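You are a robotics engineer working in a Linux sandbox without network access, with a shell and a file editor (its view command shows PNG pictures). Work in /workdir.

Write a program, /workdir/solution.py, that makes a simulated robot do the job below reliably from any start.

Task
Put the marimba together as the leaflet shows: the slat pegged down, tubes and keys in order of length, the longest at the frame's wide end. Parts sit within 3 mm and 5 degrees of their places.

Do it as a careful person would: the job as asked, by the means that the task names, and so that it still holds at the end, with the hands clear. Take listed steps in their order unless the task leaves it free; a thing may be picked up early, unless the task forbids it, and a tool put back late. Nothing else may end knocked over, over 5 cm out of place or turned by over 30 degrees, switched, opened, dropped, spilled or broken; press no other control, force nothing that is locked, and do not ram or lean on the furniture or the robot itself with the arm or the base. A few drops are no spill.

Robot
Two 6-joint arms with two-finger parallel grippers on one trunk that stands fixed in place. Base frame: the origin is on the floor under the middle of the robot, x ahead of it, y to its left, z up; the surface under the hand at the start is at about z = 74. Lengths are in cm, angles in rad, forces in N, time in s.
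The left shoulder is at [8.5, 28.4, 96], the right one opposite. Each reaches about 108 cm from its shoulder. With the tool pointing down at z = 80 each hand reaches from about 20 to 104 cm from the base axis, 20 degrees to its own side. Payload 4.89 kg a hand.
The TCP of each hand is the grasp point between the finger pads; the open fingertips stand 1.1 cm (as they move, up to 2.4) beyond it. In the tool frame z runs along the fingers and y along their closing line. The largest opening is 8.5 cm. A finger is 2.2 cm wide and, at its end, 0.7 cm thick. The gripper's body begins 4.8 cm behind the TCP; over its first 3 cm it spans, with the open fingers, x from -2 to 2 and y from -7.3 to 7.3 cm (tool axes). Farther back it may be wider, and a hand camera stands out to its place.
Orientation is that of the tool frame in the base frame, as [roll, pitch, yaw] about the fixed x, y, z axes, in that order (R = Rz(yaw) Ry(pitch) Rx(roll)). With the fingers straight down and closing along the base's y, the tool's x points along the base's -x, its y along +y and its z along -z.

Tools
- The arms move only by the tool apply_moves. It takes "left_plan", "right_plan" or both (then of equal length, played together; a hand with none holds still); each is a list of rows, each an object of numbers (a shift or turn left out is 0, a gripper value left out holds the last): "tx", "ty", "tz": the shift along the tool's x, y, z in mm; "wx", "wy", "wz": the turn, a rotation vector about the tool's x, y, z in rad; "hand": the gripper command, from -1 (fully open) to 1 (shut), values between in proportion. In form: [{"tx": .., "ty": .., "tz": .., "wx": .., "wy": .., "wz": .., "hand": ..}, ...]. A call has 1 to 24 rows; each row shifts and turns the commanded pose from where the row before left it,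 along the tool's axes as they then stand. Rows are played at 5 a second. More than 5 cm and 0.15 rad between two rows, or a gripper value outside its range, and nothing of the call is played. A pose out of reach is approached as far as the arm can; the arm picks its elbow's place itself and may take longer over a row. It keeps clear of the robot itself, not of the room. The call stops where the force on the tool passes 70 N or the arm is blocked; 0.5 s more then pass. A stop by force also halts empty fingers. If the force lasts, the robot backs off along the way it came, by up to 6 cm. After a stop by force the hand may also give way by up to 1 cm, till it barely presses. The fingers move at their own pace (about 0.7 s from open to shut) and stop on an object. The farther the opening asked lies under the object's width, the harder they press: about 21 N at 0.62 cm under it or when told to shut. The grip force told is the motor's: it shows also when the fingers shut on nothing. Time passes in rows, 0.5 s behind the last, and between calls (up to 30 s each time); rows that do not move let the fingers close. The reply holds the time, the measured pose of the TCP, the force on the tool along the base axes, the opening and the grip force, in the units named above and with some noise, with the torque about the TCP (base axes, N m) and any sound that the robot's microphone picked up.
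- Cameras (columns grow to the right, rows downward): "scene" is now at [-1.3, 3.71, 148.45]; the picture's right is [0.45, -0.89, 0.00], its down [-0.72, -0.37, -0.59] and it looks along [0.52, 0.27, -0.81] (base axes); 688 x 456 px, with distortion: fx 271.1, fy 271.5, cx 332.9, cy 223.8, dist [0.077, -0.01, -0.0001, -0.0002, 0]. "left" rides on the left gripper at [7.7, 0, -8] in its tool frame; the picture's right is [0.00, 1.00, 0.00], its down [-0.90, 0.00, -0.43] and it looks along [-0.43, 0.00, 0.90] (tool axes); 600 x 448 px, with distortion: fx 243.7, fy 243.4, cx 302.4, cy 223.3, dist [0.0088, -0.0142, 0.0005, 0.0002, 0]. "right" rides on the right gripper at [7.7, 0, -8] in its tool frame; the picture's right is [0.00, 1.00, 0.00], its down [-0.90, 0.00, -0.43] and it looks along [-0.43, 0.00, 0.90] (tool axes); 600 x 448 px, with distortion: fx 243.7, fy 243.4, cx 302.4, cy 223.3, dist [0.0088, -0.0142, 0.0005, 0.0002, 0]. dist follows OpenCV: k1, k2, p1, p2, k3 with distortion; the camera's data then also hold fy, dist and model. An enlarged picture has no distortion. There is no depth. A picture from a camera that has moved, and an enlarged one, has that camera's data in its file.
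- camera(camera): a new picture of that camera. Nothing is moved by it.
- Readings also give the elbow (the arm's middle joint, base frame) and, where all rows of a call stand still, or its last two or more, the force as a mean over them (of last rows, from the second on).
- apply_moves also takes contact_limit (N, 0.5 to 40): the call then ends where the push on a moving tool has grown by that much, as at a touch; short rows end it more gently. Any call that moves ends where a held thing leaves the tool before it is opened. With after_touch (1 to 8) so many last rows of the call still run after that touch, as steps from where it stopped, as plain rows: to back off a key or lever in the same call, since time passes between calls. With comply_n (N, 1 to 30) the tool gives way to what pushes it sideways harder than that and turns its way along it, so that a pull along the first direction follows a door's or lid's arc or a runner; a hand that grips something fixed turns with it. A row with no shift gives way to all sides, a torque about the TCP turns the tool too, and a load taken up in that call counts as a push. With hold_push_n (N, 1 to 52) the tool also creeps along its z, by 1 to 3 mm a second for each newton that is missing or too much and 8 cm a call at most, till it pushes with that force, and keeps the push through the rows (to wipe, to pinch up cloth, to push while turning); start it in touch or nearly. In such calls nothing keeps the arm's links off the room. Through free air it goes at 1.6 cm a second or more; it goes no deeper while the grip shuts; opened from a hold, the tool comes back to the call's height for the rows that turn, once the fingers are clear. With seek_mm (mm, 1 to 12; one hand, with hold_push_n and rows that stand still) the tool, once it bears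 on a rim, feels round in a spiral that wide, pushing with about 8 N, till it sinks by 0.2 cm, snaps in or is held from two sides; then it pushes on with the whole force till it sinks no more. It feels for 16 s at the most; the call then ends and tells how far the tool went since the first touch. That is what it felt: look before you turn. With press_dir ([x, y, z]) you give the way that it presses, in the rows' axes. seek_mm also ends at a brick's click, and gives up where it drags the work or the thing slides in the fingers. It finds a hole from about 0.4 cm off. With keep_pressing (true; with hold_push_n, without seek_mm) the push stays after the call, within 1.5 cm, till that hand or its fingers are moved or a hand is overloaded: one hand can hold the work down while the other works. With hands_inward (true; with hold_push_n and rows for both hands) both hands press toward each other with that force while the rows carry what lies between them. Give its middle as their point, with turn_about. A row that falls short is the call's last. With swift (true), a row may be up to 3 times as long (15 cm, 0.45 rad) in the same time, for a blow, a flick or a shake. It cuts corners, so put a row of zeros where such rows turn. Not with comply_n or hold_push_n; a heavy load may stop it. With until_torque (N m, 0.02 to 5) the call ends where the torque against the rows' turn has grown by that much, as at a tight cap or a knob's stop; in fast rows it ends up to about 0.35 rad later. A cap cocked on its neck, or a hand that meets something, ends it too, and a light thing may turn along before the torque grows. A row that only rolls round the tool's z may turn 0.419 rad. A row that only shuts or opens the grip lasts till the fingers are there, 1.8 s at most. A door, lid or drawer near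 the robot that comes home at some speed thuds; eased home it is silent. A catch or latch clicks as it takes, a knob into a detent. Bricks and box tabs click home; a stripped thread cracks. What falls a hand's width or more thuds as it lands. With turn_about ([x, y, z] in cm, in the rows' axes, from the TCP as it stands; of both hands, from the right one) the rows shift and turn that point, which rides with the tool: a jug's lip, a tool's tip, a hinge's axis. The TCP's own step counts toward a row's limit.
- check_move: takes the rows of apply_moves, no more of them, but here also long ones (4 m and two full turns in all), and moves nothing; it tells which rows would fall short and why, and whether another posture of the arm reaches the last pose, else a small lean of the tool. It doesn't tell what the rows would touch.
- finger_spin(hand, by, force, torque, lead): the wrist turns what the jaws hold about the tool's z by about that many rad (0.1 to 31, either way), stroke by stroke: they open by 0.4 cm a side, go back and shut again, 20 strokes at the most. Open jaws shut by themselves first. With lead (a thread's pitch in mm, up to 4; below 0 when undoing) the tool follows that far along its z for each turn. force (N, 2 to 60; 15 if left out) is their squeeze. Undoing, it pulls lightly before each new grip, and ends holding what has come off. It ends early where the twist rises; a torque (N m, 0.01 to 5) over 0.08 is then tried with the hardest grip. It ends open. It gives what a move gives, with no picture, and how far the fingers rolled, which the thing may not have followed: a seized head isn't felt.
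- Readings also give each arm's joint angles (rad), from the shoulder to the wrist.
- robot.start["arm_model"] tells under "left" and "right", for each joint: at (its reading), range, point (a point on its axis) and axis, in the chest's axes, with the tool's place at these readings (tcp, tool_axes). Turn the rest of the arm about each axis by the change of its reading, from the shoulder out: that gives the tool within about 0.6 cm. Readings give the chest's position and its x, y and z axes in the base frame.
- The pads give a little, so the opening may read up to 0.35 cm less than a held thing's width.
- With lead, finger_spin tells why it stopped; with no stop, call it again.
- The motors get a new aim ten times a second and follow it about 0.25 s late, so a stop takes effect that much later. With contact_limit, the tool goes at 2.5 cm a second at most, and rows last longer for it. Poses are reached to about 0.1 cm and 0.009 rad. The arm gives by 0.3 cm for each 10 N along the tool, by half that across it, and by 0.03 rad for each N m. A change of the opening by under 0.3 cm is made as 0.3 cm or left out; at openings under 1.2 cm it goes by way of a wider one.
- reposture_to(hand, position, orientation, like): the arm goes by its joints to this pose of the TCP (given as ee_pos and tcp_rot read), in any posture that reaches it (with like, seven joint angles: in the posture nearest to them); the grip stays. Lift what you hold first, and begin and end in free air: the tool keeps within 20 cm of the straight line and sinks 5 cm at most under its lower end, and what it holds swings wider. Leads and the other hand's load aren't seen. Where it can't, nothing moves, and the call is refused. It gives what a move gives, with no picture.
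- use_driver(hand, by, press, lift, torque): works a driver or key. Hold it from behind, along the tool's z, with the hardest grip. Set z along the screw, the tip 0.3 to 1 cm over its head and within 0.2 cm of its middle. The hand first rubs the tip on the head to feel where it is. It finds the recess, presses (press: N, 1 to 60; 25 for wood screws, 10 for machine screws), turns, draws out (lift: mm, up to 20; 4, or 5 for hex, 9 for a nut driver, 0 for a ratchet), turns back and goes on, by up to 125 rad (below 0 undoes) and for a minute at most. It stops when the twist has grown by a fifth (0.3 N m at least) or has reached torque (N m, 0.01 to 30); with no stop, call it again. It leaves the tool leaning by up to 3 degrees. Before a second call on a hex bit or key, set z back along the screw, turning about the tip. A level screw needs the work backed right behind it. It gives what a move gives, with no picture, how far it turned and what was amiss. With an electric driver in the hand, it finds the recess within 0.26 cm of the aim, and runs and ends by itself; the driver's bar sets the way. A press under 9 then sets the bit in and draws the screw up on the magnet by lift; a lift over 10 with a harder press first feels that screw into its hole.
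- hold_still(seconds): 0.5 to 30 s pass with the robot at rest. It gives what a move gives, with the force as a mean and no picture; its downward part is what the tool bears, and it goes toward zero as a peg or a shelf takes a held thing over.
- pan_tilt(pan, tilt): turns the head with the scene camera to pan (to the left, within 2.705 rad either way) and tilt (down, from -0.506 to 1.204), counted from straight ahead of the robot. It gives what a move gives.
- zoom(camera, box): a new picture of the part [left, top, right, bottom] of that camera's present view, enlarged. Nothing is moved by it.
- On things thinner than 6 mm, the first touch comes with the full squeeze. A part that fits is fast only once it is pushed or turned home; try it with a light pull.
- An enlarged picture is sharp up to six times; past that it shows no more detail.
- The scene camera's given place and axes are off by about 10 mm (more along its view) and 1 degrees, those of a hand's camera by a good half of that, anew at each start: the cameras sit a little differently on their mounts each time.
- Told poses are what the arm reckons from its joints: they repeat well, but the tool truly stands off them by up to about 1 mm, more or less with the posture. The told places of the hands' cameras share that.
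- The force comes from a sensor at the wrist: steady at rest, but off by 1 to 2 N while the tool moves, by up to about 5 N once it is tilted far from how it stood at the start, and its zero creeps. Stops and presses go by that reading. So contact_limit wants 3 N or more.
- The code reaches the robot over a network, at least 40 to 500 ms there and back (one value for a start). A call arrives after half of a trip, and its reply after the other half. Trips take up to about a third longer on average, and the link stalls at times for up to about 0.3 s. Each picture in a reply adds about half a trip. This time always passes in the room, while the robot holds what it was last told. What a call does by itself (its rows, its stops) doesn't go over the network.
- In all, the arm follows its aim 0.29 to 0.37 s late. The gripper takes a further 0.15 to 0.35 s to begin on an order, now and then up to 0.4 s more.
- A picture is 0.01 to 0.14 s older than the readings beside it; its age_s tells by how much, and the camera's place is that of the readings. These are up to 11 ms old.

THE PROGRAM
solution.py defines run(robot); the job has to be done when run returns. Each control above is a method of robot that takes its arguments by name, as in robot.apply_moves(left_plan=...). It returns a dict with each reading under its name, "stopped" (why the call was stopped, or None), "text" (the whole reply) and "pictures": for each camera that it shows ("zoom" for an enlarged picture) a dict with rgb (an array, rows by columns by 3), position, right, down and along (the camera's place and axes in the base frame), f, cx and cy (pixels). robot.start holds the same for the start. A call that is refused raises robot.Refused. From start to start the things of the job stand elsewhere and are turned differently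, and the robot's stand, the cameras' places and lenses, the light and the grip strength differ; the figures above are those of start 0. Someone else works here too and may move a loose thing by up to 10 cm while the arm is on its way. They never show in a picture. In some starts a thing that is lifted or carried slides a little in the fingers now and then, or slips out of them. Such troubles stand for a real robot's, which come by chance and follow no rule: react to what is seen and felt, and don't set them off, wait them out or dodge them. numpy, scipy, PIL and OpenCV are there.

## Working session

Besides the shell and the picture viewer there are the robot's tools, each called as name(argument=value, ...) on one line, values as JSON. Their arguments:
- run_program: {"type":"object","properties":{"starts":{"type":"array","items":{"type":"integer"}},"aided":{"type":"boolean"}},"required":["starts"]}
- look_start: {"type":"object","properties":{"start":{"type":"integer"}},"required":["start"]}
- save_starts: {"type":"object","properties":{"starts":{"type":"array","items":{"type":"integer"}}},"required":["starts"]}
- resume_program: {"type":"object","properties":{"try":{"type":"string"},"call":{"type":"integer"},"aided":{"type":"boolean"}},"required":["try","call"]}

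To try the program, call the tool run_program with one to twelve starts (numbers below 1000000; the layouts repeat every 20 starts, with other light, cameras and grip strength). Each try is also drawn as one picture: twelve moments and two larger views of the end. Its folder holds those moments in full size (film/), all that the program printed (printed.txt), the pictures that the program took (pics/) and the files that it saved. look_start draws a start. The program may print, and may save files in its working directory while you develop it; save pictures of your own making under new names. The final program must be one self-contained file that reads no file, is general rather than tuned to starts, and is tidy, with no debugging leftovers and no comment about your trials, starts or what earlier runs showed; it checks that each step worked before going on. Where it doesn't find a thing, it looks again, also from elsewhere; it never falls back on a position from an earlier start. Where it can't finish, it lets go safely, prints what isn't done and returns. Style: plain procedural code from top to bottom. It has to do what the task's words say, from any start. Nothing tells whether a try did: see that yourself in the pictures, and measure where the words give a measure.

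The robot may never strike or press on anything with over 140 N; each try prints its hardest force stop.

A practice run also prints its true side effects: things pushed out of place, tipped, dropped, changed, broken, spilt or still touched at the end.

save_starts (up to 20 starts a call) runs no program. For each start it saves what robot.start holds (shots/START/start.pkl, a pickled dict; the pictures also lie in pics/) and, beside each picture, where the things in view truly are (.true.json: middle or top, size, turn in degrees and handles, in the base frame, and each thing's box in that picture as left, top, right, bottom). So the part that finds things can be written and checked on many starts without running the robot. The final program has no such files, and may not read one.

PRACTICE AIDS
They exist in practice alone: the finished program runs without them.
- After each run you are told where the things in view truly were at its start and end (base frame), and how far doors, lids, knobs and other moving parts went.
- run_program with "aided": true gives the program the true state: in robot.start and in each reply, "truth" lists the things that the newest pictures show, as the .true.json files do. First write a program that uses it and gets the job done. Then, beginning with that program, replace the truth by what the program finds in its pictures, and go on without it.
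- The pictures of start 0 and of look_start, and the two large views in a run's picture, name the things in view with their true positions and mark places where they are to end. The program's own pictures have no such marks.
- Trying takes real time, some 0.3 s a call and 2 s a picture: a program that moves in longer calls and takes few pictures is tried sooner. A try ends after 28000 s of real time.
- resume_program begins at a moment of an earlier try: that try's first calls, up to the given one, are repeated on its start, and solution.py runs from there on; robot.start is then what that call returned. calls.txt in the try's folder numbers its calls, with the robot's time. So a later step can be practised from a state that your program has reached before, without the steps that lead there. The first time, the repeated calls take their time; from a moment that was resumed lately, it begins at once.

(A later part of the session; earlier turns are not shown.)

```bash
cd /workdir; ls; ls dev
```

```text
dev
lsstarts.py
pics
runs
shots
solution.py
start0
base.py
col.py
g1.py
g2.py
g3.py
g4.py
g5.py
geo.py
off.py
p1_model.py
p2_vision.py
par.pkl
par3.pkl
t1.py
```

```bash
cd /workdir/dev; cat p1_model.py
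```

```text
"""Assemble the marimba in the leaflet's order: slat, pegs, tubes, keys.

Each thing is a dict with a kind, a rank (0 is the longest) and a 4 x 4 pose. Its shape is a list
of prisms, from which come both the edges that are fitted to the hand cameras' pictures and the
points that the gripper has to stay clear of. Lengths are in cm, angles in rad.
"""
from functools import lru_cache

import cv2
import numpy as np
from scipy.ndimage import gaussian_filter1d
from scipy.spatial import ConvexHull, cKDTree
from scipy.spatial.transform import Rotation

HANDS = ("left", "right")
TABLE = 74.0
CAMERA_IN_TOOL = (7.69, 0.0, -7.96)

PITCH = 4.8
PEG_HOLE = 18.4
CROSSBAR_TOP = 10.5
FELT_TOP = 13.6
PIN_TOP = 15.4
SLAT_THICK = 0.88
KEY_THICK = 1.1
PEG_SHAFT = 2.6
PEG_LONG = 4.2
TUBE_NECK = 1.8
LEAFLET_WIDE = 40.0
LEAFLET_DEEP = 20.0
LEAFLET_HIGH = 26.0

COUNT = {"frame": 1, "slat": 1, "block": 1, "peg": 2, "tube": 7, "key": 7}
STUFF = {"frame": "felt", "slat": "beech", "block": "beech", "peg": "red", "tube": "bamboo",
         "key": "dark"}
AREA = ((5.0, 115.0), (-70.0, 110.0))

state = {}


# ---------------------------------------------------------------- poses

def shift(x=0.0, y=0.0, z=0.0):
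    pose = np.eye(4)
    pose[:3, 3] = x, y, z
    return pose


def turn(x=0.0, y=0.0, z=0.0):
    pose = np.eye(4)
    pose[:3, :3] = cv2.Rodrigues(np.array([x, y, z], float))[0]
    return pose


def inverse(pose):
    return np.linalg.inv(pose)


def carry(pose, points):
    return np.asarray(points, float) @ pose[:3, :3].T + pose[:3, 3]


def turn_of(pose):
    return Rotation.from_matrix(pose[:3, :3]).as_rotvec()


def heading(pose):
    return np.arctan2(-pose[0, 1], pose[1, 1])


def lean(pose):
    return np.arccos(np.clip(abs(pose[2, 2]), 0, 1))


def wrap(angle):
    return (angle + np.pi) % (2 * np.pi) - np.pi


def unit(vectors):
    return vectors / np.maximum(np.linalg.norm(vectors, axis=-1, keepdims=True), 1e-9)


# ---------------------------------------------------------------- shapes

def key_length(rank):
    return 21.0 - 1.05 * rank


def tube_length(rank):
    return 11.6 - 0.9 * rank


def station(rank):
    """Place of a tube or key along the frame, whose x points to the narrow end."""
    return PITCH * (rank - 3)


def rail_offset(x):
    return 5.7 - 0.0625 * x


def prism(stuff, x, y, half, low, high, angle=0.0, hole=False):
    """A box (two half sizes) or a cylinder (one radius) with its outline and outward normals."""
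    if len(half) == 1:
        around = np.linspace(0, 2 * np.pi, 24 if half[0] > 1 else 14, endpoint=False)
        normal = np.c_[np.cos(around), np.sin(around), 0 * around]
        rim, share = half[0] * normal, np.full(len(around), 1.5 / len(around))
    else:
        rim, normal, share = [], [], []
        for axis in (0, 1):
            count = int(np.clip(half[1 - axis] * 4, 3, 50))
            for side in (-1, 1):
                for along in (np.arange(count) + 1) / (count + 1) * 2 - 1:
                    normal.append(side * np.eye(3)[axis])
                    rim.append(half[axis] * normal[-1] + along * half[1 - axis] * np.eye(3)[1 - axis])
                    share.append(1 / count)
    return {"stuff": stuff, "pose": shift(x, y) @ turn(z=angle), "half": half, "low": low,
            "high": high, "hole": hole, "rim": np.array(rim), "share": np.array(share),
            "normal": np.array(normal) * (-1 if hole else 1)}


@lru_cache(maxsize=None)
def shape(kind, rank):
    """The prisms of a thing; its origin is the middle of its underside."""
    if kind == "frame":
        parts = []
        for side in (-1, 1):
            y, angle = side * rail_offset(0), side * (rail_offset(1) - rail_offset(0))
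            x = side * PEG_HOLE
            parts += [prism("wood", 0, y, (20, 0.5), 11.4, 13.4, angle),
                      prism("felt", 0, y, (17.04, 0.46), 13.4, FELT_TOP, angle),
                      prism("wood", x, 0, (1.1, rail_offset(x) - 0.7), 8.5, CROSSBAR_TOP),
                      prism("wood", x, 0, (0.44,), 8.5, CROSSBAR_TOP, hole=True),
                      prism(None, x, 0, (1.1, rail_offset(x) + 2.5), 0, 1.3),
                      prism(None, 0, y, (17.5, 0.45), 2.6, 3.8, angle)]
            parts += [prism(None, x, way * rail_offset(x), (1.0, 0.7), 1.3, 11.4) for way in (-1, 1)]
            parts += [prism("brass", station(i), side * rail_offset(station(i)), (0.2,), FELT_TOP,
                            PIN_TOP - 0.15) for i in range(7)]
        return parts
    if kind == "slat":
        return ([prism("beech", 0, 0, (19.5, 2.1), 0, SLAT_THICK)]
                + [prism("beech", station(i), 0, (1.59,), 0, SLAT_THICK, hole=True) for i in range(7)]
                + [prism("beech", side * PEG_HOLE, 0, (0.43,), 0, SLAT_THICK, hole=True)
                   for side in (-1, 1)])
    if kind == "key":
        return ([prism("dark", 0, 0, (key_length(rank) / 2, 1.5), 0, KEY_THICK)]
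                + [prism("dark", side * rail_offset(station(rank)), 0, (0.32,), 0, KEY_THICK, hole=True)
                   for side in (-1, 1)])
    if kind == "tube":
        top = tube_length(rank)
        return [prism("bamboo", 0, 0, (1.48,), 0, top),
                prism("bamboo", 0, 0, (1.8,), top - TUBE_NECK, top - 1.5),
                prism("bamboo", 0, 0, (1.17,), 0, top, hole=True)]
    if kind == "peg":
        return [prism("red", 0, 0, (0.38,), 0.1, PEG_SHAFT),
                prism("red", 0, 0, (0.79,), PEG_SHAFT, PEG_LONG - 0.12)]
    return [prism("beech", 0, 0, (4.0, 1.8), 0, 2.8)]


@lru_cache(maxsize=None)
def skin(kind, rank):
    """Points on the outside of a thing, in its own axes."""
    if kind == "leaflet":
        across, up = (g.ravel() for g in np.meshgrid(np.linspace(-0.5, 0.5, 30), np.linspace(-1, 1, 61)))
        return np.c_[(up + 1) * LEAFLET_DEEP / 2, across * LEAFLET_WIDE, (1 - abs(up)) * LEAFLET_HIGH]
    points = []
    for part in shape(kind, rank):
        if not part["hole"]:
            for z in np.linspace(part["low"], part["high"], int(part["high"] - part["low"]) + 2):
                points.append(carry(part["pose"], part["rim"] + (0, 0, z)))
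    return np.vstack(points)


def skin_of(thing):
    return carry(thing["pose"], skin(thing["kind"], thing["rank"]))


def middle_of(thing):
    points = skin(thing["kind"], thing["rank"])
    return carry(thing["pose"], (points.min(0) + points.max(0)) / 2)


def new_thing(kind, rank, pose):
    return {"kind": kind, "rank": rank, "pose": pose, "seat": None}


def things_of(kind):
    return [thing for thing in state["things"] if thing["kind"] == kind]


def all_but(*left_out):
    return [thing for thing in state["things"] if all(thing is not other for other in left_out)]


def outline(thing, eye):
    """The thing's edges that face the eye: points, tangents, outward directions and wall heights."""
    rows, stuffs = [], []
    for part in shape(thing["kind"], thing["rank"]):
        if part["stuff"] is None:
            continue
        pose = thing["pose"] @ part["pose"]
        local_eye, normal, up = carry(inverse(pose), eye), part["normal"], np.array([0, 0, 1.0])
        wall_seen = ((local_eye - part["rim"]) * normal).sum(1) > 0
        height = part["high"] - part["low"]
        pieces = []
        for z, way in ((part["high"], 1), (part["low"], -1)):
            face_seen = (local_eye[2] - z) * way > 0
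            keep = wall_seen | face_seen
            pieces.append((part["rim"][keep] + z * up, np.cross(up, normal[keep]), normal[keep] + way * up,
                           (wall_seen & face_seen)[keep, None] * -way * height * up, part["share"][keep]))
        away = np.hypot(*local_eye[:2])
        if len(part["half"]) == 1 and not part["hole"] and height > 1 and away > 1.2 * part["half"][0]:
            count = int(max(5, height * 1.5))
            levels = np.linspace(part["low"], part["high"], count + 2)[1:-1, None]
            for side in (-1, 1):
                angle = np.arctan2(local_eye[1], local_eye[0]) + side * np.arccos(part["half"][0] / away)
                out = np.tile([np.cos(angle), np.sin(angle), 0], (count, 1))
                pieces.append((part["half"][0] * out + levels * up, 0 * out + up, out, 0 * out,
                               np.full(count, 0.6 / count)))
        axes = pose[:3, :3].T
        for points, tangent, out, wall, share in pieces:
            share = share * (0.1 if part["stuff"] == "brass" else 1)
            rows.append(np.c_[carry(pose, points), tangent @ axes, out @ axes, wall @ axes, share,
                              np.full(len(points), part["hole"])])
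            stuffs += [part["stuff"]] * len(points)
    rows = np.vstack(rows)
    return {"point": rows[:, :3], "tangent": rows[:, 3:6], "out": rows[:, 6:9], "wall": rows[:, 9:12],
            "share": rows[:, 12], "hole": rows[:, 13] > 0, "stuff": np.array(stuffs)}


def crossing(part, start, way):
    """Distances along rays, given in a prism's axes, at which they enter and leave it."""
    way = np.where(abs(way) < 1e-9, 1e-9, way)
    spans = [(np.array([[part["low"]], [part["high"]]]) - start[:, 2]) / way[:, 2]]
    if len(part["half"]) == 1:
        a, b = (way[:, :2] ** 2).sum(1), (way[:, :2] * start[:, :2]).sum(1)
        c = (start[:, :2] ** 2).sum(1) - (part["half"][0] - 0.01) ** 2
        root = np.sqrt(np.maximum(b * b - a * c, 0))
        spans.append(np.array([-b - root, -b + root]) / a)
    else:
        spans += [(np.array([[-half], [half]]) - start[:, i]) / way[:, i]
                  for i, half in enumerate(part["half"])]
    spans = np.array(spans)
    return np.maximum(spans.min(1).max(0), 0), spans.max(1).min(0)


def hidden(points, eye, things):
    """Which of the points one of the things hides from the eye."""
    result = np.zeros(len(points), bool)
    way = unit(eye - points)
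    for thing in things:
        if thing["kind"] == "leaflet":
            continue
        size = np.linalg.norm(np.ptp(skin(thing["kind"], thing["rank"]), axis=0)) / 2
        near = np.flatnonzero(np.linalg.norm(np.cross(middle_of(thing) - points, way), axis=1) < size + 0.1)
        parts = shape(thing["kind"], thing["rank"])
        back = inverse(thing["pose"])
        start, ray = carry(back, points[near]), way[near] @ thing["pose"][:3, :3]
        for part in parts if len(near) else ():
            if part["hole"]:
                continue
            axes = part["pose"][:3, :3]
            enter, leave = crossing(part, (start - part["pose"][:3, 3]) @ axes, ray @ axes)
            hit = np.flatnonzero(leave - enter > 0.05)
            for hole in parts:
                if hole["hole"] and len(hit):
                    ends = start[hit] + ray[hit] * np.array([enter[hit], leave[hit]])[..., None]
                    apart = np.linalg.norm(ends[..., :2] - hole["pose"][:2, 3], axis=2).max(0)
                    hit = hit[apart > hole["half"][0] + 0.01]
            result[near[hit]] = True
    return result


# ---------------------------------------------------------------- gripper

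def fingertip(opening):
    """How far the fingertips stand beyond the TCP."""
    return np.sqrt(5.75 ** 2 - (opening / 2 - 0.55) ** 2) - 3.32


@lru_cache(maxsize=None)
def gripper_corners(opening):
    """Corners of the gripper's convex pieces in the tool's axes: the fingers, then the palm."""
    y, tip = opening / 2, fingertip(opening)
    sections = [(1.1, [(y, tip), (y + 0.72, tip), (y + 0.72, tip - 3.8), (y, tip - 3.8)]),
                (1.35, [(y + 0.5, tip - 1.3), (y + 1.35, tip - 1.3), (y + 3.15, tip - 4.7),
                        (y + 3.15, tip - 5.6), (y + 0.5, tip - 5.0)]),
                (2.0, [(y + 0.2, tip - 4.1), (y + 1.4, tip - 4.1), (y + 3.15, tip - 5.0), (6.7, -6.3),
                       (6.7, -9.5), (0.7, -7.6)])]
    pieces = [np.array([(way * half, side * a, b) for way in (-1, 1) for a, b in section])
              for half, section in sections for side in (-1, 1)]
    palm = [(a * x, b * y, z) for x, y, z in ((3.0, 2.0, -6.3), (3.8, 3.2, -7.5), (3.8, 4.2, -13))
            for a in (-1, 1) for b in (-1, 1)]
    return pieces + [np.array(palm)]
```

```bash
cd /workdir/dev; cat p2_vision.py
```

```text
# ---------------------------------------------------------------- pictures

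def ramp(values, zero, one):
    return np.clip((values - zero) / (one - zero), 0, 1)


def colour_maps(rgb, hand):
    """How much each pixel looks like each material, with the table's colour as the white point."""
    logs = np.log(cv2.GaussianBlur(rgb.astype(np.float32), (0, 0), 0.7) + 6)
    light, red, yellow = logs[..., 1], logs[..., 0] - logs[..., 1], logs[..., 1] - logs[..., 2]
    bright = light > np.percentile(light, 50)
    steps = np.arange(-0.1, 0.4, 0.005)
    counts = np.histogram2d(red[bright], yellow[bright], [np.r_[steps, 0.4] - 0.0025] * 2)[0]
    (usual_red, usual_yellow), spread = state["white"].get(hand, ((0.06, 0.19), 0.06))
    counts = np.sqrt(cv2.GaussianBlur(counts, (0, 0), 2)) * np.exp(
        -((steps[:, None] - usual_red) ** 2 + (steps - usual_yellow) ** 2) / (2 * spread ** 2))
    white = steps[list(np.unravel_index(counts.argmax(), counts.shape))]
    state["white"].setdefault(hand, (white, 0.025))
    red, yellow = red - np.float32(white[0]), yellow - np.float32(white[1])
    tint = np.hypot(red, yellow)
    light = light - np.float32(np.percentile(light[tint <= max(0.03, tint.min())], 65))
    scarlet = ramp(red - yellow, 0.28, 0.42)
    return {"light": light, "red": scarlet,
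            "table": ramp(tint, 0.085, 0.05) * ramp(light, -0.9, -0.65),
            "dark": ramp(red, 0.24, 0.17) * ramp(yellow, 0.16, 0.1)
            * ramp(-light - 3.5 * np.minimum(yellow, 0), 0.45, 0.75),
            "bamboo": ramp(yellow - 1.6 * red, 0.02, 0.08) * ramp(yellow, 0.1, 0.22),
            "brass": ramp(yellow - red, 0.2, 0.35),
            "felt": ramp(yellow - 1.3 * red, 0.0, 0.05) * ramp(yellow, 0.05, 0.11)
            * ramp(yellow, 0.42, 0.32) * ramp(light, -0.9, -0.6),
            "beech": ramp(red, 0.04, 0.09) * ramp(yellow - red, -0.09, -0.04)
            * ramp(yellow - 1.7 * red, 0.06, 0.01) * ramp(red, 0.36, 0.29),
            "wood": ramp(red - yellow, -0.02, 0.04) * ramp(red, 0.13, 0.2) * (1 - scarlet)}


def told_camera(picture):
    pose = shift(*picture["position"])
    axes = np.array([picture["right"], picture["down"], picture["along"]], float).T
    pose[:3, :3] = Rotation.from_matrix(axes).as_matrix()
    return pose


def make_view(hand, picture, opening):
    rgb = np.asarray(picture["rgb"], np.uint8)
    told = told_camera(picture)
    return {"hand": hand, "told": told, "tool": told @ inverse(state["camera"][hand]),
            "opening": round(opening, 1), "maps": colour_maps(rgb, hand),
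            "lab": cv2.cvtColor(rgb.astype(np.float32) / 255, cv2.COLOR_RGB2Lab),
            "focal": np.array([picture["f"], picture.get("fy", picture["f"])]),
            "centre": np.array([picture["cx"], picture["cy"]]),
            "dist": np.array(picture.get("dist", np.zeros(5)), float)}


def camera_of(view):
    return view["told"] @ state["mount"][view["hand"]]


def project(view, points):
    local = carry(inverse(camera_of(view)), points)
    depth = np.maximum(local[..., 2], 0.05)
    x, y = local[..., 0] / depth, local[..., 1] / depth
    k1, k2, p1, p2, k3 = view["dist"]
    square = x * x + y * y
    r = np.minimum(square, 2.8)
    gain, fade = 1 + r * (k1 + r * (k2 + r * k3)), r / np.maximum(square, 1e-9)
    bent = np.stack([x * gain + fade * (2 * p1 * x * y + p2 * (square + 2 * x * x)),
                     y * gain + fade * (2 * p2 * x * y + p1 * (square + 2 * y * y))], -1)
    return np.clip(bent * view["focal"] + view["centre"], -20000, 20000)


def sample(image, pixels):
    pixels = pixels.astype(np.float32)
    return cv2.remap(image, pixels[..., 0], pixels[..., 1], cv2.INTER_LINEAR)


def free_pixels(view):
    """1 where the picture shows the room, 0 on the hand's own gripper and along the border."""
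    known = view["hand"] in state["calibrated"]
    if view.get("free_for") != known:
        blocked = np.zeros(view["lab"].shape[:2], np.uint8)
        for corners in gripper_corners(view["opening"]):
            corners = np.c_[corners[:, :2], np.maximum(corners[:, 2], -7.6)]
            pixels = project(view, carry(view["tool"], corners)).astype(np.int32)
            cv2.fillConvexPoly(blocked, cv2.convexHull(pixels), 1)
        free = 1 - cv2.dilate(blocked, np.ones((3, 3), np.uint8), iterations=5 if known else 25)
        view["free"], view["free_for"] = np.pad(free[5:-5, 5:-5], 5).astype(np.float32), known
    return view["free"]


# ---------------------------------------------------------------- fitting shapes to edges

def match_edges(thing, view, others, width):
    """For the thing's edge points in view, the offset in pixels to the likeliest edge nearby."""
    eye = camera_of(view)[:3, 3]
    edge = outline(thing, eye)
    edge["pixel"] = project(view, edge["point"])
    edge["crease"] = edge["wall"].any(1)
    edge["along"] = unit(project(view, edge["point"] + 0.02 * edge["tangent"]) - edge["pixel"])
    normal = edge["along"][:, ::-1] * (1, -1)
    outward = ((project(view, edge["point"] + 0.02 * edge["out"]) - edge["pixel"]) * normal).sum(1)
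    edge["normal"] = normal * np.where(outward < 0, -1, 1)[:, None]
    wall = abs(((project(view, edge["point"] + edge["wall"]) - edge["pixel"]) * normal).sum(1))
    keep = sample(free_pixels(view), edge["pixel"][None])[0] > 0.99
    keep &= ~edge["crease"] | (wall > max(3, 1.5 * width))
    keep[keep] = ~hidden(edge["point"][keep], eye, [thing] + others)
    edge = {name: values[keep] for name, values in edge.items()}
    if not keep.any():
        return None

    steps = np.arange(-width - 3, width + 3.01, 0.5)
    line = edge["pixel"][:, None] + edge["normal"][:, None] * steps[:, None]
    profile = sum(sample(view["lab"], line + side * edge["along"][:, None]) for side in (-1, 0, 1)) / 3
    slope = 2 * np.linalg.norm(gaussian_filter1d(profile, 1.4, axis=1, order=1), axis=2)
    stuff = np.zeros(slope.shape)
    for name in set(edge["stuff"]):
        stuff[edge["stuff"] == name] = sample(view["maps"][name], line[edge["stuff"] == name])
    inside, outside = np.roll(stuff, 3, axis=1), np.roll(stuff, -4, axis=1)
    plain = (edge["crease"] | edge["hole"])[:, None]
    fitting = np.where(plain, np.maximum(inside, outside) * (1 - 0.3 * outside), inside * (1 - 0.7 * outside))
    peak = (slope >= np.roll(slope, 1, 1)) & (slope >= np.roll(slope, -1, 1)) & (abs(steps) <= width)
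    merit = peak * (slope > 1.0) * np.sqrt(slope) * (0.1 + fitting) * np.exp(-0.5 * (steps / width) ** 2)
    rows, best = np.arange(len(merit)), np.clip(merit.argmax(1), 1, len(steps) - 2)
    before, at, after = (slope[rows, best + i] for i in (-1, 0, 1))
    fraction = np.clip(0.5 * (before - after) / np.minimum(before - 2 * at + after, -1e-6), -0.5, 0.5)
    edge["offset"] = steps[best] + 0.5 * fraction
    edge["trust"] = ramp(merit[rows, best], 0.1, 0.7)
    return edge


def support(thing, views, others=None):
    """The share of the thing's visible edges that the pictures confirm, and how many points that is."""
    others = all_but(thing) if others is None else others
    edges = [edge for view in views if (edge := match_edges(thing, view, others, 2.0))]
    if not edges:
        return 0.0, 0
    share, trust, offset = (np.concatenate([edge[name] for edge in edges])
                            for name in ("share", "trust", "offset"))
    return float(share @ (trust * ramp(abs(offset), 1.8, 0.8)) / share.sum()), len(share)


def fit(things, views, leeways, widths=(5, 3, 2, 1.5), pivots=None, others=None, hand=None):
    """Move the things, and the mount of the hand's camera if a hand is named, onto the edges seen.

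    A leeway gives the expected size of the three shifts and three turns about the thing's pivot.
    """
    others = all_but(*things) if others is None else others
    pivots = pivots or [shift(*middle_of(thing)) for thing in things]
    scale = np.concatenate(list(leeways) + [(0.5, 0.5, 0.5, 0.02, 0.02, 0.02) if hand else np.zeros(6)])
    total = np.zeros(len(scale))
    for width in widths:
        blocks, offsets, trusts = [], [], []
        for index, thing in enumerate(things):
            around = others + [other for other in things if other is not thing]
            for view in views:
                edge = match_edges(thing, view, around, width)
                if edge is None:
                    continue
                moved = project(view, edge["point"][:, None] + 0.01 * np.eye(3)) - edge["pixel"][:, None]
                pull = 100 * (moved * edge["normal"][:, None]).sum(2)
                block = np.zeros((len(pull), len(scale)))
                for column, pivot, sign in ((6 * index, pivots[index], 1), (len(scale) - 6, camera_of(view), -1)):
                    moment = np.cross(edge["point"] - pivot[:3, 3], pull)
                    block[:, column:column + 6] = sign * np.c_[pull @ pivot[:3, :3], moment @ pivot[:3, :3]]
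                blocks.append(block * scale)
                offsets.append(edge["offset"])
                trusts.append(edge["trust"])
        if not blocks:
            return
        matrix, offset, trust = np.vstack(blocks), np.concatenate(offsets), np.concatenate(trusts)
        step = np.zeros(len(scale))
        for tolerance in np.linspace(width, 0.3 * width, 6):
            weight = trust / (1 + ((offset - matrix @ step) / tolerance) ** 2)
            step = np.linalg.solve((matrix.T * weight) @ matrix + np.eye(len(scale)),
                                   matrix.T @ (weight * offset) - total)
        total += step
        changes = [shift(*row[:3]) @ turn(*row[3:]) for row in (step * scale).reshape(-1, 6)]
        for thing, pivot, change in zip(things, pivots, changes):
            thing["pose"] = pivot @ change @ inverse(pivot) @ thing["pose"]
        if hand:
            state["mount"][hand] = state["mount"][hand] @ changes[-1]


# ---------------------------------------------------------------- finding things

FLAT = (1.0, 1.0, 0, 0, 0, 0.1)
CELL = 0.3


def ground_grid(z, cell):
    x, y = np.meshgrid(np.arange(*AREA[0], cell), np.arange(*AREA[1], cell), indexing="ij")
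    return np.stack([x, y, np.full(x.shape, z)], -1)


def top_view(views, names, z):
    """The named maps as seen from above on the level z, averaged over the views."""
    grid = ground_grid(z, CELL)
    sums, weights = 0, 1e-6
    for view in views:
        pixels = project(view, grid)
        distance = np.linalg.norm(grid - camera_of(view)[:3, 3], axis=2)
        weight = sample(free_pixels(view), pixels) * (30 / np.maximum(distance, 25)) ** 3
        sums = sums + weight * np.array([sample(view["maps"][name], pixels) for name in names])
        weights = weights + weight
    return (sums / weights).astype(np.float32)


def stencil(kind, rank, pose):
    """A filter that answers to the thing's plan: its own material inside, none around it."""
    parts = [part for part in shape(kind, rank) if part["stuff"] == STUFF[kind]]
    plans = [carry(pose @ part["pose"], np.vstack([part["rim"] + (0, 0, part[end]) for end in ("low", "high")]))
             [:, 1::-1] / CELL for part in parts]
    half = np.ceil(abs(np.vstack(plans)).max(0)).astype(int) + 4
    fine = np.zeros((2 * half[::-1] + 1) * 3, np.uint8)
    for part, plan in zip(parts, plans):
        if not part["hole"] or lean(pose) < 0.5:
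            corners = np.round((plan + half) * 3 + 1).astype(np.int32)
            cv2.fillConvexPoly(fine, cv2.convexHull(corners), int(not part["hole"]))
    inside = cv2.resize(fine.astype(np.float32), tuple(int(n) for n in 2 * half + 1), interpolation=cv2.INTER_AREA)
    around = cv2.dilate(inside, np.ones((7, 7), np.uint8)) - inside
    return inside / inside.sum() - around / around.sum()


def peaks(scores, least, slack):
    """(score, layer, row, column) of the local bests of each layer that are near the best of all layers."""
    window = np.ones((9, 9), np.uint8)
    overall = cv2.dilate(scores.max(0), window)
    found = []
    for layer, score in enumerate(scores):
        good = (score >= cv2.dilate(score, window)) & (score > least) & (score > overall - slack)
        found += [(score[row, column], layer, row, column) for row, column in np.argwhere(good)]
    return sorted(found, reverse=True)


def cell_shift(row, column):
    return shift(AREA[0][0] + row * CELL, AREA[1][0] + column * CELL)


def plan_guesses(kind, ranks, views, rest, level, angles):
    """Likely places of things that lie in the pose `rest`, turned by one of the angles."""
    picture = top_view(views, [STUFF[kind]], level)[0]
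    scores = np.zeros((len(ranks),) + picture.shape, np.float32)
    turned = np.zeros(scores.shape)
    for layer, rank in enumerate(ranks):
        for angle in angles:
            score = cv2.filter2D(picture, -1, stencil(kind, rank, turn(z=angle) @ rest),
                                 borderType=cv2.BORDER_CONSTANT)
            turned[layer][score > scores[layer]] = angle
            np.maximum(scores[layer], score, out=scores[layer])
    return [new_thing(kind, ranks[layer], cell_shift(row, column) @ turn(z=turned[layer, row, column]) @ rest)
            for _, layer, row, column in peaks(scores, 0.12 if kind == "frame" else 0.3, 0.06)]


def mouth_guesses(ranks, views):
    """Likely places of upright tubes: a bright bamboo ring round a dark mouth."""
    radius = CELL * np.hypot(*np.mgrid[-6:7, -6:7])
    ring, mouth = ramp(abs(radius - 1.33), 0.25, 0.08), ramp(abs(radius - 0.8), 0.35, 0.2)
    ring, mouth = ring / ring.sum(), mouth / mouth.sum()
    scores = []
    for rank in ranks:
        light, bamboo = top_view(views, ["light", "bamboo"], TABLE + tube_length(rank))
        scores.append(cv2.filter2D(light, -1, ring - mouth) * ramp(cv2.filter2D(bamboo, -1, ring), 0.3, 0.7))
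    return [new_thing("tube", ranks[layer], cell_shift(row, column) @ shift(z=TABLE))
            for _, layer, row, column in peaks(np.array(scores), 0.25, 0.25)]


def guesses(kind, ranks, views):
    """Batches of likely poses, each with its leeway: the usual way to rest first, then the rarer ones."""
    half_turn, full_turn = np.radians(np.arange(0, 180, 3)), np.radians(np.arange(0, 360, 3))
    if kind == "frame":
        yield plan_guesses(kind, ranks, views, shift(z=TABLE), TABLE + FELT_TOP, full_turn), FLAT
    elif kind == "block":
        yield plan_guesses(kind, ranks, views, shift(z=TABLE), TABLE + 2.2, half_turn), FLAT
    elif kind == "peg":
        yield plan_guesses(kind, ranks, views, shift(z=TABLE), TABLE + 3.4, [0]), (1, 1, 0.1, 0.02, 0.02, 0)
        lying = shift(-2.8, 0, TABLE + 0.8) @ turn(y=np.pi / 2)
        yield plan_guesses(kind, ranks, views, lying, TABLE + 0.8, full_turn[::3]), (1, 1, 0, 0, 0, 0.3)
    elif kind == "tube":
        yield mouth_guesses(ranks, views), (1, 1, 0, 0, 0, 0)
        batch = []
        for rank in ranks:
            long = tube_length(rank)
            slope = 0.3 / (long - TUBE_NECK)
            lying = shift(-long / 2, 0, TABLE + 1.45) @ turn(y=np.pi / 2 - slope)
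            for angles in (half_turn[::2], half_turn[::2] + np.pi):
                batch += plan_guesses(kind, [rank], views, lying, TABLE + 1.5, angles)[:3]
        yield batch, FLAT
    else:
        thick = KEY_THICK if kind == "key" else SLAT_THICK
        yield plan_guesses(kind, ranks, views, shift(z=TABLE), TABLE + 0.6 * thick, half_turn), FLAT
        for height in (0.6, FELT_TOP + 1.2):
            yield (plan_guesses(kind, ranks, views, shift(z=TABLE + height), TABLE + height + 0.6 * thick,
                                half_turn), (1, 1, 0.7, 0.1, 0.1, 0.1))


def overlap(one, other):
    """Whether two things of a kind claim the same spot."""
    if one["kind"] == "peg":
        return np.linalg.norm(middle_of(one) - middle_of(other)) < 2.4
    apart = cKDTree(skin_of(other)).query(skin_of(one))[0]
    return np.linalg.norm(middle_of(one)[:2] - middle_of(other)[:2]) < 2.4 or np.mean(apart < 0.5) > 0.55


def find(kind, views):
    """Add to the known things those of a kind that are missing and that the views show."""
    def missing():
        if COUNT[kind] == 7:
            return [rank for rank in range(7) if all(t["rank"] != rank for t in things_of(kind))]
        return [0] if len(things_of(kind)) < COUNT[kind] else []

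    ranks = missing()
    for batch, leeway in guesses(kind, ranks, views) if ranks else ():
        rated = []
        for guess in batch[:4 + 5 * (COUNT[kind] - len(things_of(kind)))]:
            if any(overlap(guess, thing) for thing in things_of(kind)):
                continue
            close = best_views(guess, views)
            fit([guess], close, [leeway], (6, 4, 2.5, 1.5))
            share, count = support(guess, close)
            if share > 0.55 and count >= 15:
                rated.append((share, guess))
        for _, guess in sorted(rated, key=lambda pair: -pair[0]):
            if guess["rank"] in missing() and not any(overlap(guess, thing) for thing in things_of(kind)):
                state["things"].append(guess)
        ranks[:] = missing()
        if not ranks:
            break


def best_views(thing, views):
    """The four views that show the thing largest."""
    points = skin_of(thing)[::5]

    def size(view):
        seen = sample(free_pixels(view), project(view, points)[None]).mean()
        return seen / np.linalg.norm(middle_of(thing) - camera_of(view)[:3, 3])

    return sorted(views, key=size)[-4:]


def note_bare_table(view):
    pixels = project(view, ground_grid(TABLE, 0.5))
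    state["bare"] |= sample(cv2.erode(view["maps"]["table"] * free_pixels(view), None), pixels) > 0.7


def find_leaflet():
    """The leaflet's stand is the wide patch, bordered by table, where the table never shows."""
    covered = 1 - cv2.morphologyEx(state["bare"].astype(np.float32), cv2.MORPH_CLOSE, np.ones((3, 3)))
    x, y = 0.5 * np.mgrid[-60:61, -60:61]
    best = (0.5, None)
    for angle in np.radians(np.arange(-40, 41, 1.5)):
        back, across = x * np.cos(angle) + y * np.sin(angle), abs(y * np.cos(angle) - x * np.sin(angle))
        depth = np.minimum(back, LEAFLET_WIDE / 2 - across)
        inside, around = ((low <= depth) & (depth < low + 2) & (back < 10) for low in (0, -2))
        score = cv2.filter2D(covered, -1, inside / inside.sum() - around / around.sum())
        row, column = np.unravel_index(score.argmax(), score.shape)
        if score.max() > best[0]:
            best = score.max(), shift(AREA[0][0] + 0.5 * row, AREA[1][0] + 0.5 * column, TABLE) @ turn(z=angle)
    if best[1] is not None:
        state["things"] = all_but(*things_of("leaflet")) + [new_thing("leaflet", 0, best[1])]


def fit_mount(hand, views):
    """Find how the camera truly sits on the hand from views of the frame and the slat."""
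    marks = things_of("frame") + things_of("slat")
    for _ in range(2):
        rows, offsets = [], []
        for index, mark in enumerate(marks):
            level = mark["pose"][2, 3] + (FELT_TOP if mark["kind"] == "frame" else 0.6 * SLAT_THICK)
            for view in views:
                angles = heading(mark["pose"]) + np.radians(np.arange(-4, 4.1, 1))
                seen = [guess for guess in plan_guesses(mark["kind"], [0], [view], shift(z=mark["pose"][2, 3]),
                                                        level, angles)
                        if np.linalg.norm(guess["pose"][:2, 3] - mark["pose"][:2, 3]) < 5]
                for x in (-12, 12) if seen else ():
                    spot = (x, 0, level - mark["pose"][2, 3])
                    point, camera = carry(mark["pose"], spot), camera_of(view)
                    pull = 100 * (project(view, point + 0.01 * np.eye(3)) - project(view, point)).T
                    row = np.zeros((2, 12))
                    row[:, :3] = -0.6 * pull @ camera[:3, :3]
                    row[:, 3:6] = -0.01 * np.cross(point - camera[:3, 3], pull) @ camera[:3, :3]
                    row[:, 6 + 3 * index:8 + 3 * index] = 3 * pull[:, :2]
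                    row[:, 8 + 3 * index] = 0.1 * np.cross(point - mark["pose"][:3, 3], pull)[:, 2]
                    rows.append(row)
                    offsets.append(project(view, carry(seen[0]["pose"], spot)) - project(view, point))
        if not rows:
            return False
        matrix, offset, step = np.vstack(rows), np.concatenate(offsets), np.zeros(12)
        for tolerance in (30, 10, 5, 3, 2, 2):
            weight = 0.5 / (1 + ((offset - matrix @ step) / tolerance) ** 2)
            step = np.linalg.solve((matrix.T * weight) @ matrix + np.eye(12), matrix.T @ (weight * offset))
        state["mount"][hand] = state["mount"][hand] @ shift(*0.6 * step[:3]) @ turn(*0.01 * step[3:6])
        for mark, (x, y, angle) in zip(marks, step[6:].reshape(2, 3)):
            mark["pose"] = shift(3 * x, 3 * y) @ mark["pose"] @ turn(z=0.1 * angle)
    fit(marks, views, [FLAT] * len(marks), (6, 4, 3), hand=hand)
    state["calibrated"].add(hand)
    fit(marks, views, [FLAT] * len(marks), (3, 2, 1.5, 1.5), hand=hand)
    shares = [share for mark in marks for view in views
              for share, count in [support(mark, [view])] if count > 60]
    if len(shares) < len(views) or min(shares) < 0.45:
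        state["calibrated"].discard(hand)
    return hand in state["calibrated"]
```

```bash
cd /workdir/dev; cat off.py t1.py
```

```text
import pickle,glob,sys,time
from PIL import Image
for f in sorted(glob.glob('/workdir/dev/p[0-9]_*.py')): exec(compile(open(f).read(),f,'exec'))
np.set_printoptions(precision=2,suppress=True,linewidth=200)
def reset():
    state.clear()
    state.update(things=[],white={},calibrated=set(),mount={h:np.eye(4) for h in HANDS},camera={},bare=np.zeros(ground_grid(0,.5).shape[:2],bool))
def loadv(f,h):
    p=pickle.load(open(f,'rb'))
    if h not in state['camera']:
        C=shift(*CAMERA_IN_TOOL);C[:3,:3]=p['tool'][1].T@told_camera(p)[:3,:3];state['camera'][h]=C
    v=make_view(h,p,p.get('opening',8.5));v['rgb']=p['rgb'];return v
def overlay(v,things,sc=2,mask=True):
    im=cv2.resize(v['rgb'],None,fx=sc,fy=sc,interpolation=cv2.INTER_CUBIC)
    if mask:
        cs,_=cv2.findContours(cv2.resize(free_pixels(v),None,fx=sc,fy=sc).round().astype(np.uint8),cv2.RETR_LIST,cv2.CHAIN_APPROX_SIMPLE);cv2.drawContours(im,cs,-1,(80,120,255))
    for t in things:
        if t['kind']=='leaflet':
            for q in project(v,skin_of(t)[::7]): cv2.circle(im,tuple(int(a) for a in q*sc),1,(255,255,0),-1)
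            continue
        e=match_edges(t,v,[o for o in things if o is not t],2.)
        if e is None: continue
        for q,o,tr in zip(e['pixel'],e['offset'],e['trust']):
            cv2.circle(im,tuple(np.round(((q+.5)*sc-.5)*16).astype(int).tolist()),14,(0,255,255) if abs(o)<1.3 and tr>.5 else (255,0,255),-1,cv2.LINE_AA,4)
    return im
def save(ims,cols=2,name='/workdir/pics/a.jpg'):
    while len(ims)%cols: ims.append(0*ims[0])
    Image.fromarray(np.vstack([np.hstack(ims[i:i+cols]) for i in range(0,len(ims),cols)])).save(name,quality=88)
NAMES=['longest','second longest','third longest','middle','third shortest','second shortest','shortest']
def tname(t): return {'frame':'marimba frame','slat':'tube slat','peg':'slat peg','tube':NAMES[t['rank']]+' bamboo tube','key':NAMES[t['rank']]+' marimba key'}.get(t['kind'])
def terr(t,truth):
    c=[middle_of(t)-q['centre'] for q in truth if q['name']==tname(t)]
    return min(c,key=np.linalg.norm) if c else None
exec(open('/workdir/dev/off.py').read())
for s in sys.argv[1:]:
    reset();d=f'/workdir/runs/007_start{s}/';truth=pickle.load(open(d+'truth.pkl','rb'));V=[];t0=time.time()
    for h in HANDS:
        C=[loadv(d+f'c{h}{k}.pkl',h) for k in range(4)]
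        find('frame',C[:1]);find('slat',C[:1])
        if h=='left':print([(t['kind'],terr(t,truth),round(support(t,C[:1])[0],2)) for t in state['things']])
        ok=fit_mount(h,C);M=state['mount'][h]
        print(s,h,ok,M[:3,3],turn_of(M)*1000,[(terr(t,truth),np.array([support(t,[v])[0] for v in C])) for t in state['things']],round(time.time()-t0,1))
        V+=C+[loadv(d+f'u{h}{k}.pkl',h) for k in range(4)]
    for v in V: note_bare_table(v)
    for k in('tube','block','peg','key'): find(k,V)
    print(' '.join(f"{t['kind']}{t['rank']}:{support(t,best_views(t,V))[0]:.2f}/{(np.linalg.norm(terr(t,truth)[:2]) if terr(t,truth) is not None else -1):.2f}" for t in state['things']),len(state['things']),round(time.time()-t0,1))
    find_leaflet();print([(t['pose'][:2,3],np.degrees(heading(t['pose']))) for t in things_of('leaflet')])
save([overlay(V[k],state['things'])[:660] for k in(0,15)],1)
```

```bash
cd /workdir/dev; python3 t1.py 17
```

```text
[('slat', array([0.68, 0.45, 0.04]), 0.86)]
17 left True [-0.73 -0.44 -0.72] [ 1.54  9.74 -8.51] [(array([-0.09, -0.05,  0.04]), array([0.92, 0.88, 0.96, 0.88]))] 3.2
17 right True [ 0.04  0.07 -0.19] [-8.16  4.63  1.94] [(array([-0.1 ,  0.06,  0.04]), array([0.92, 0.9 , 0.94, 0.93]))] 5.9
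slat0:0.84/0.12 tube1:0.81/0.10 tube6:0.80/-1.00 tube0:0.76/0.15 tube4:0.74/0.19 tube5:0.73/0.11 tube2:0.70/0.11 tube3:0.67/0.04 block0:0.86/-1.00 peg0:0.79/0.09 peg0:0.84/0.12 key4:0.96/0.16 key1:0.92/0.06 13 24.1
[(array([107.5, -33.5]), np.float64(-1.0))]
```

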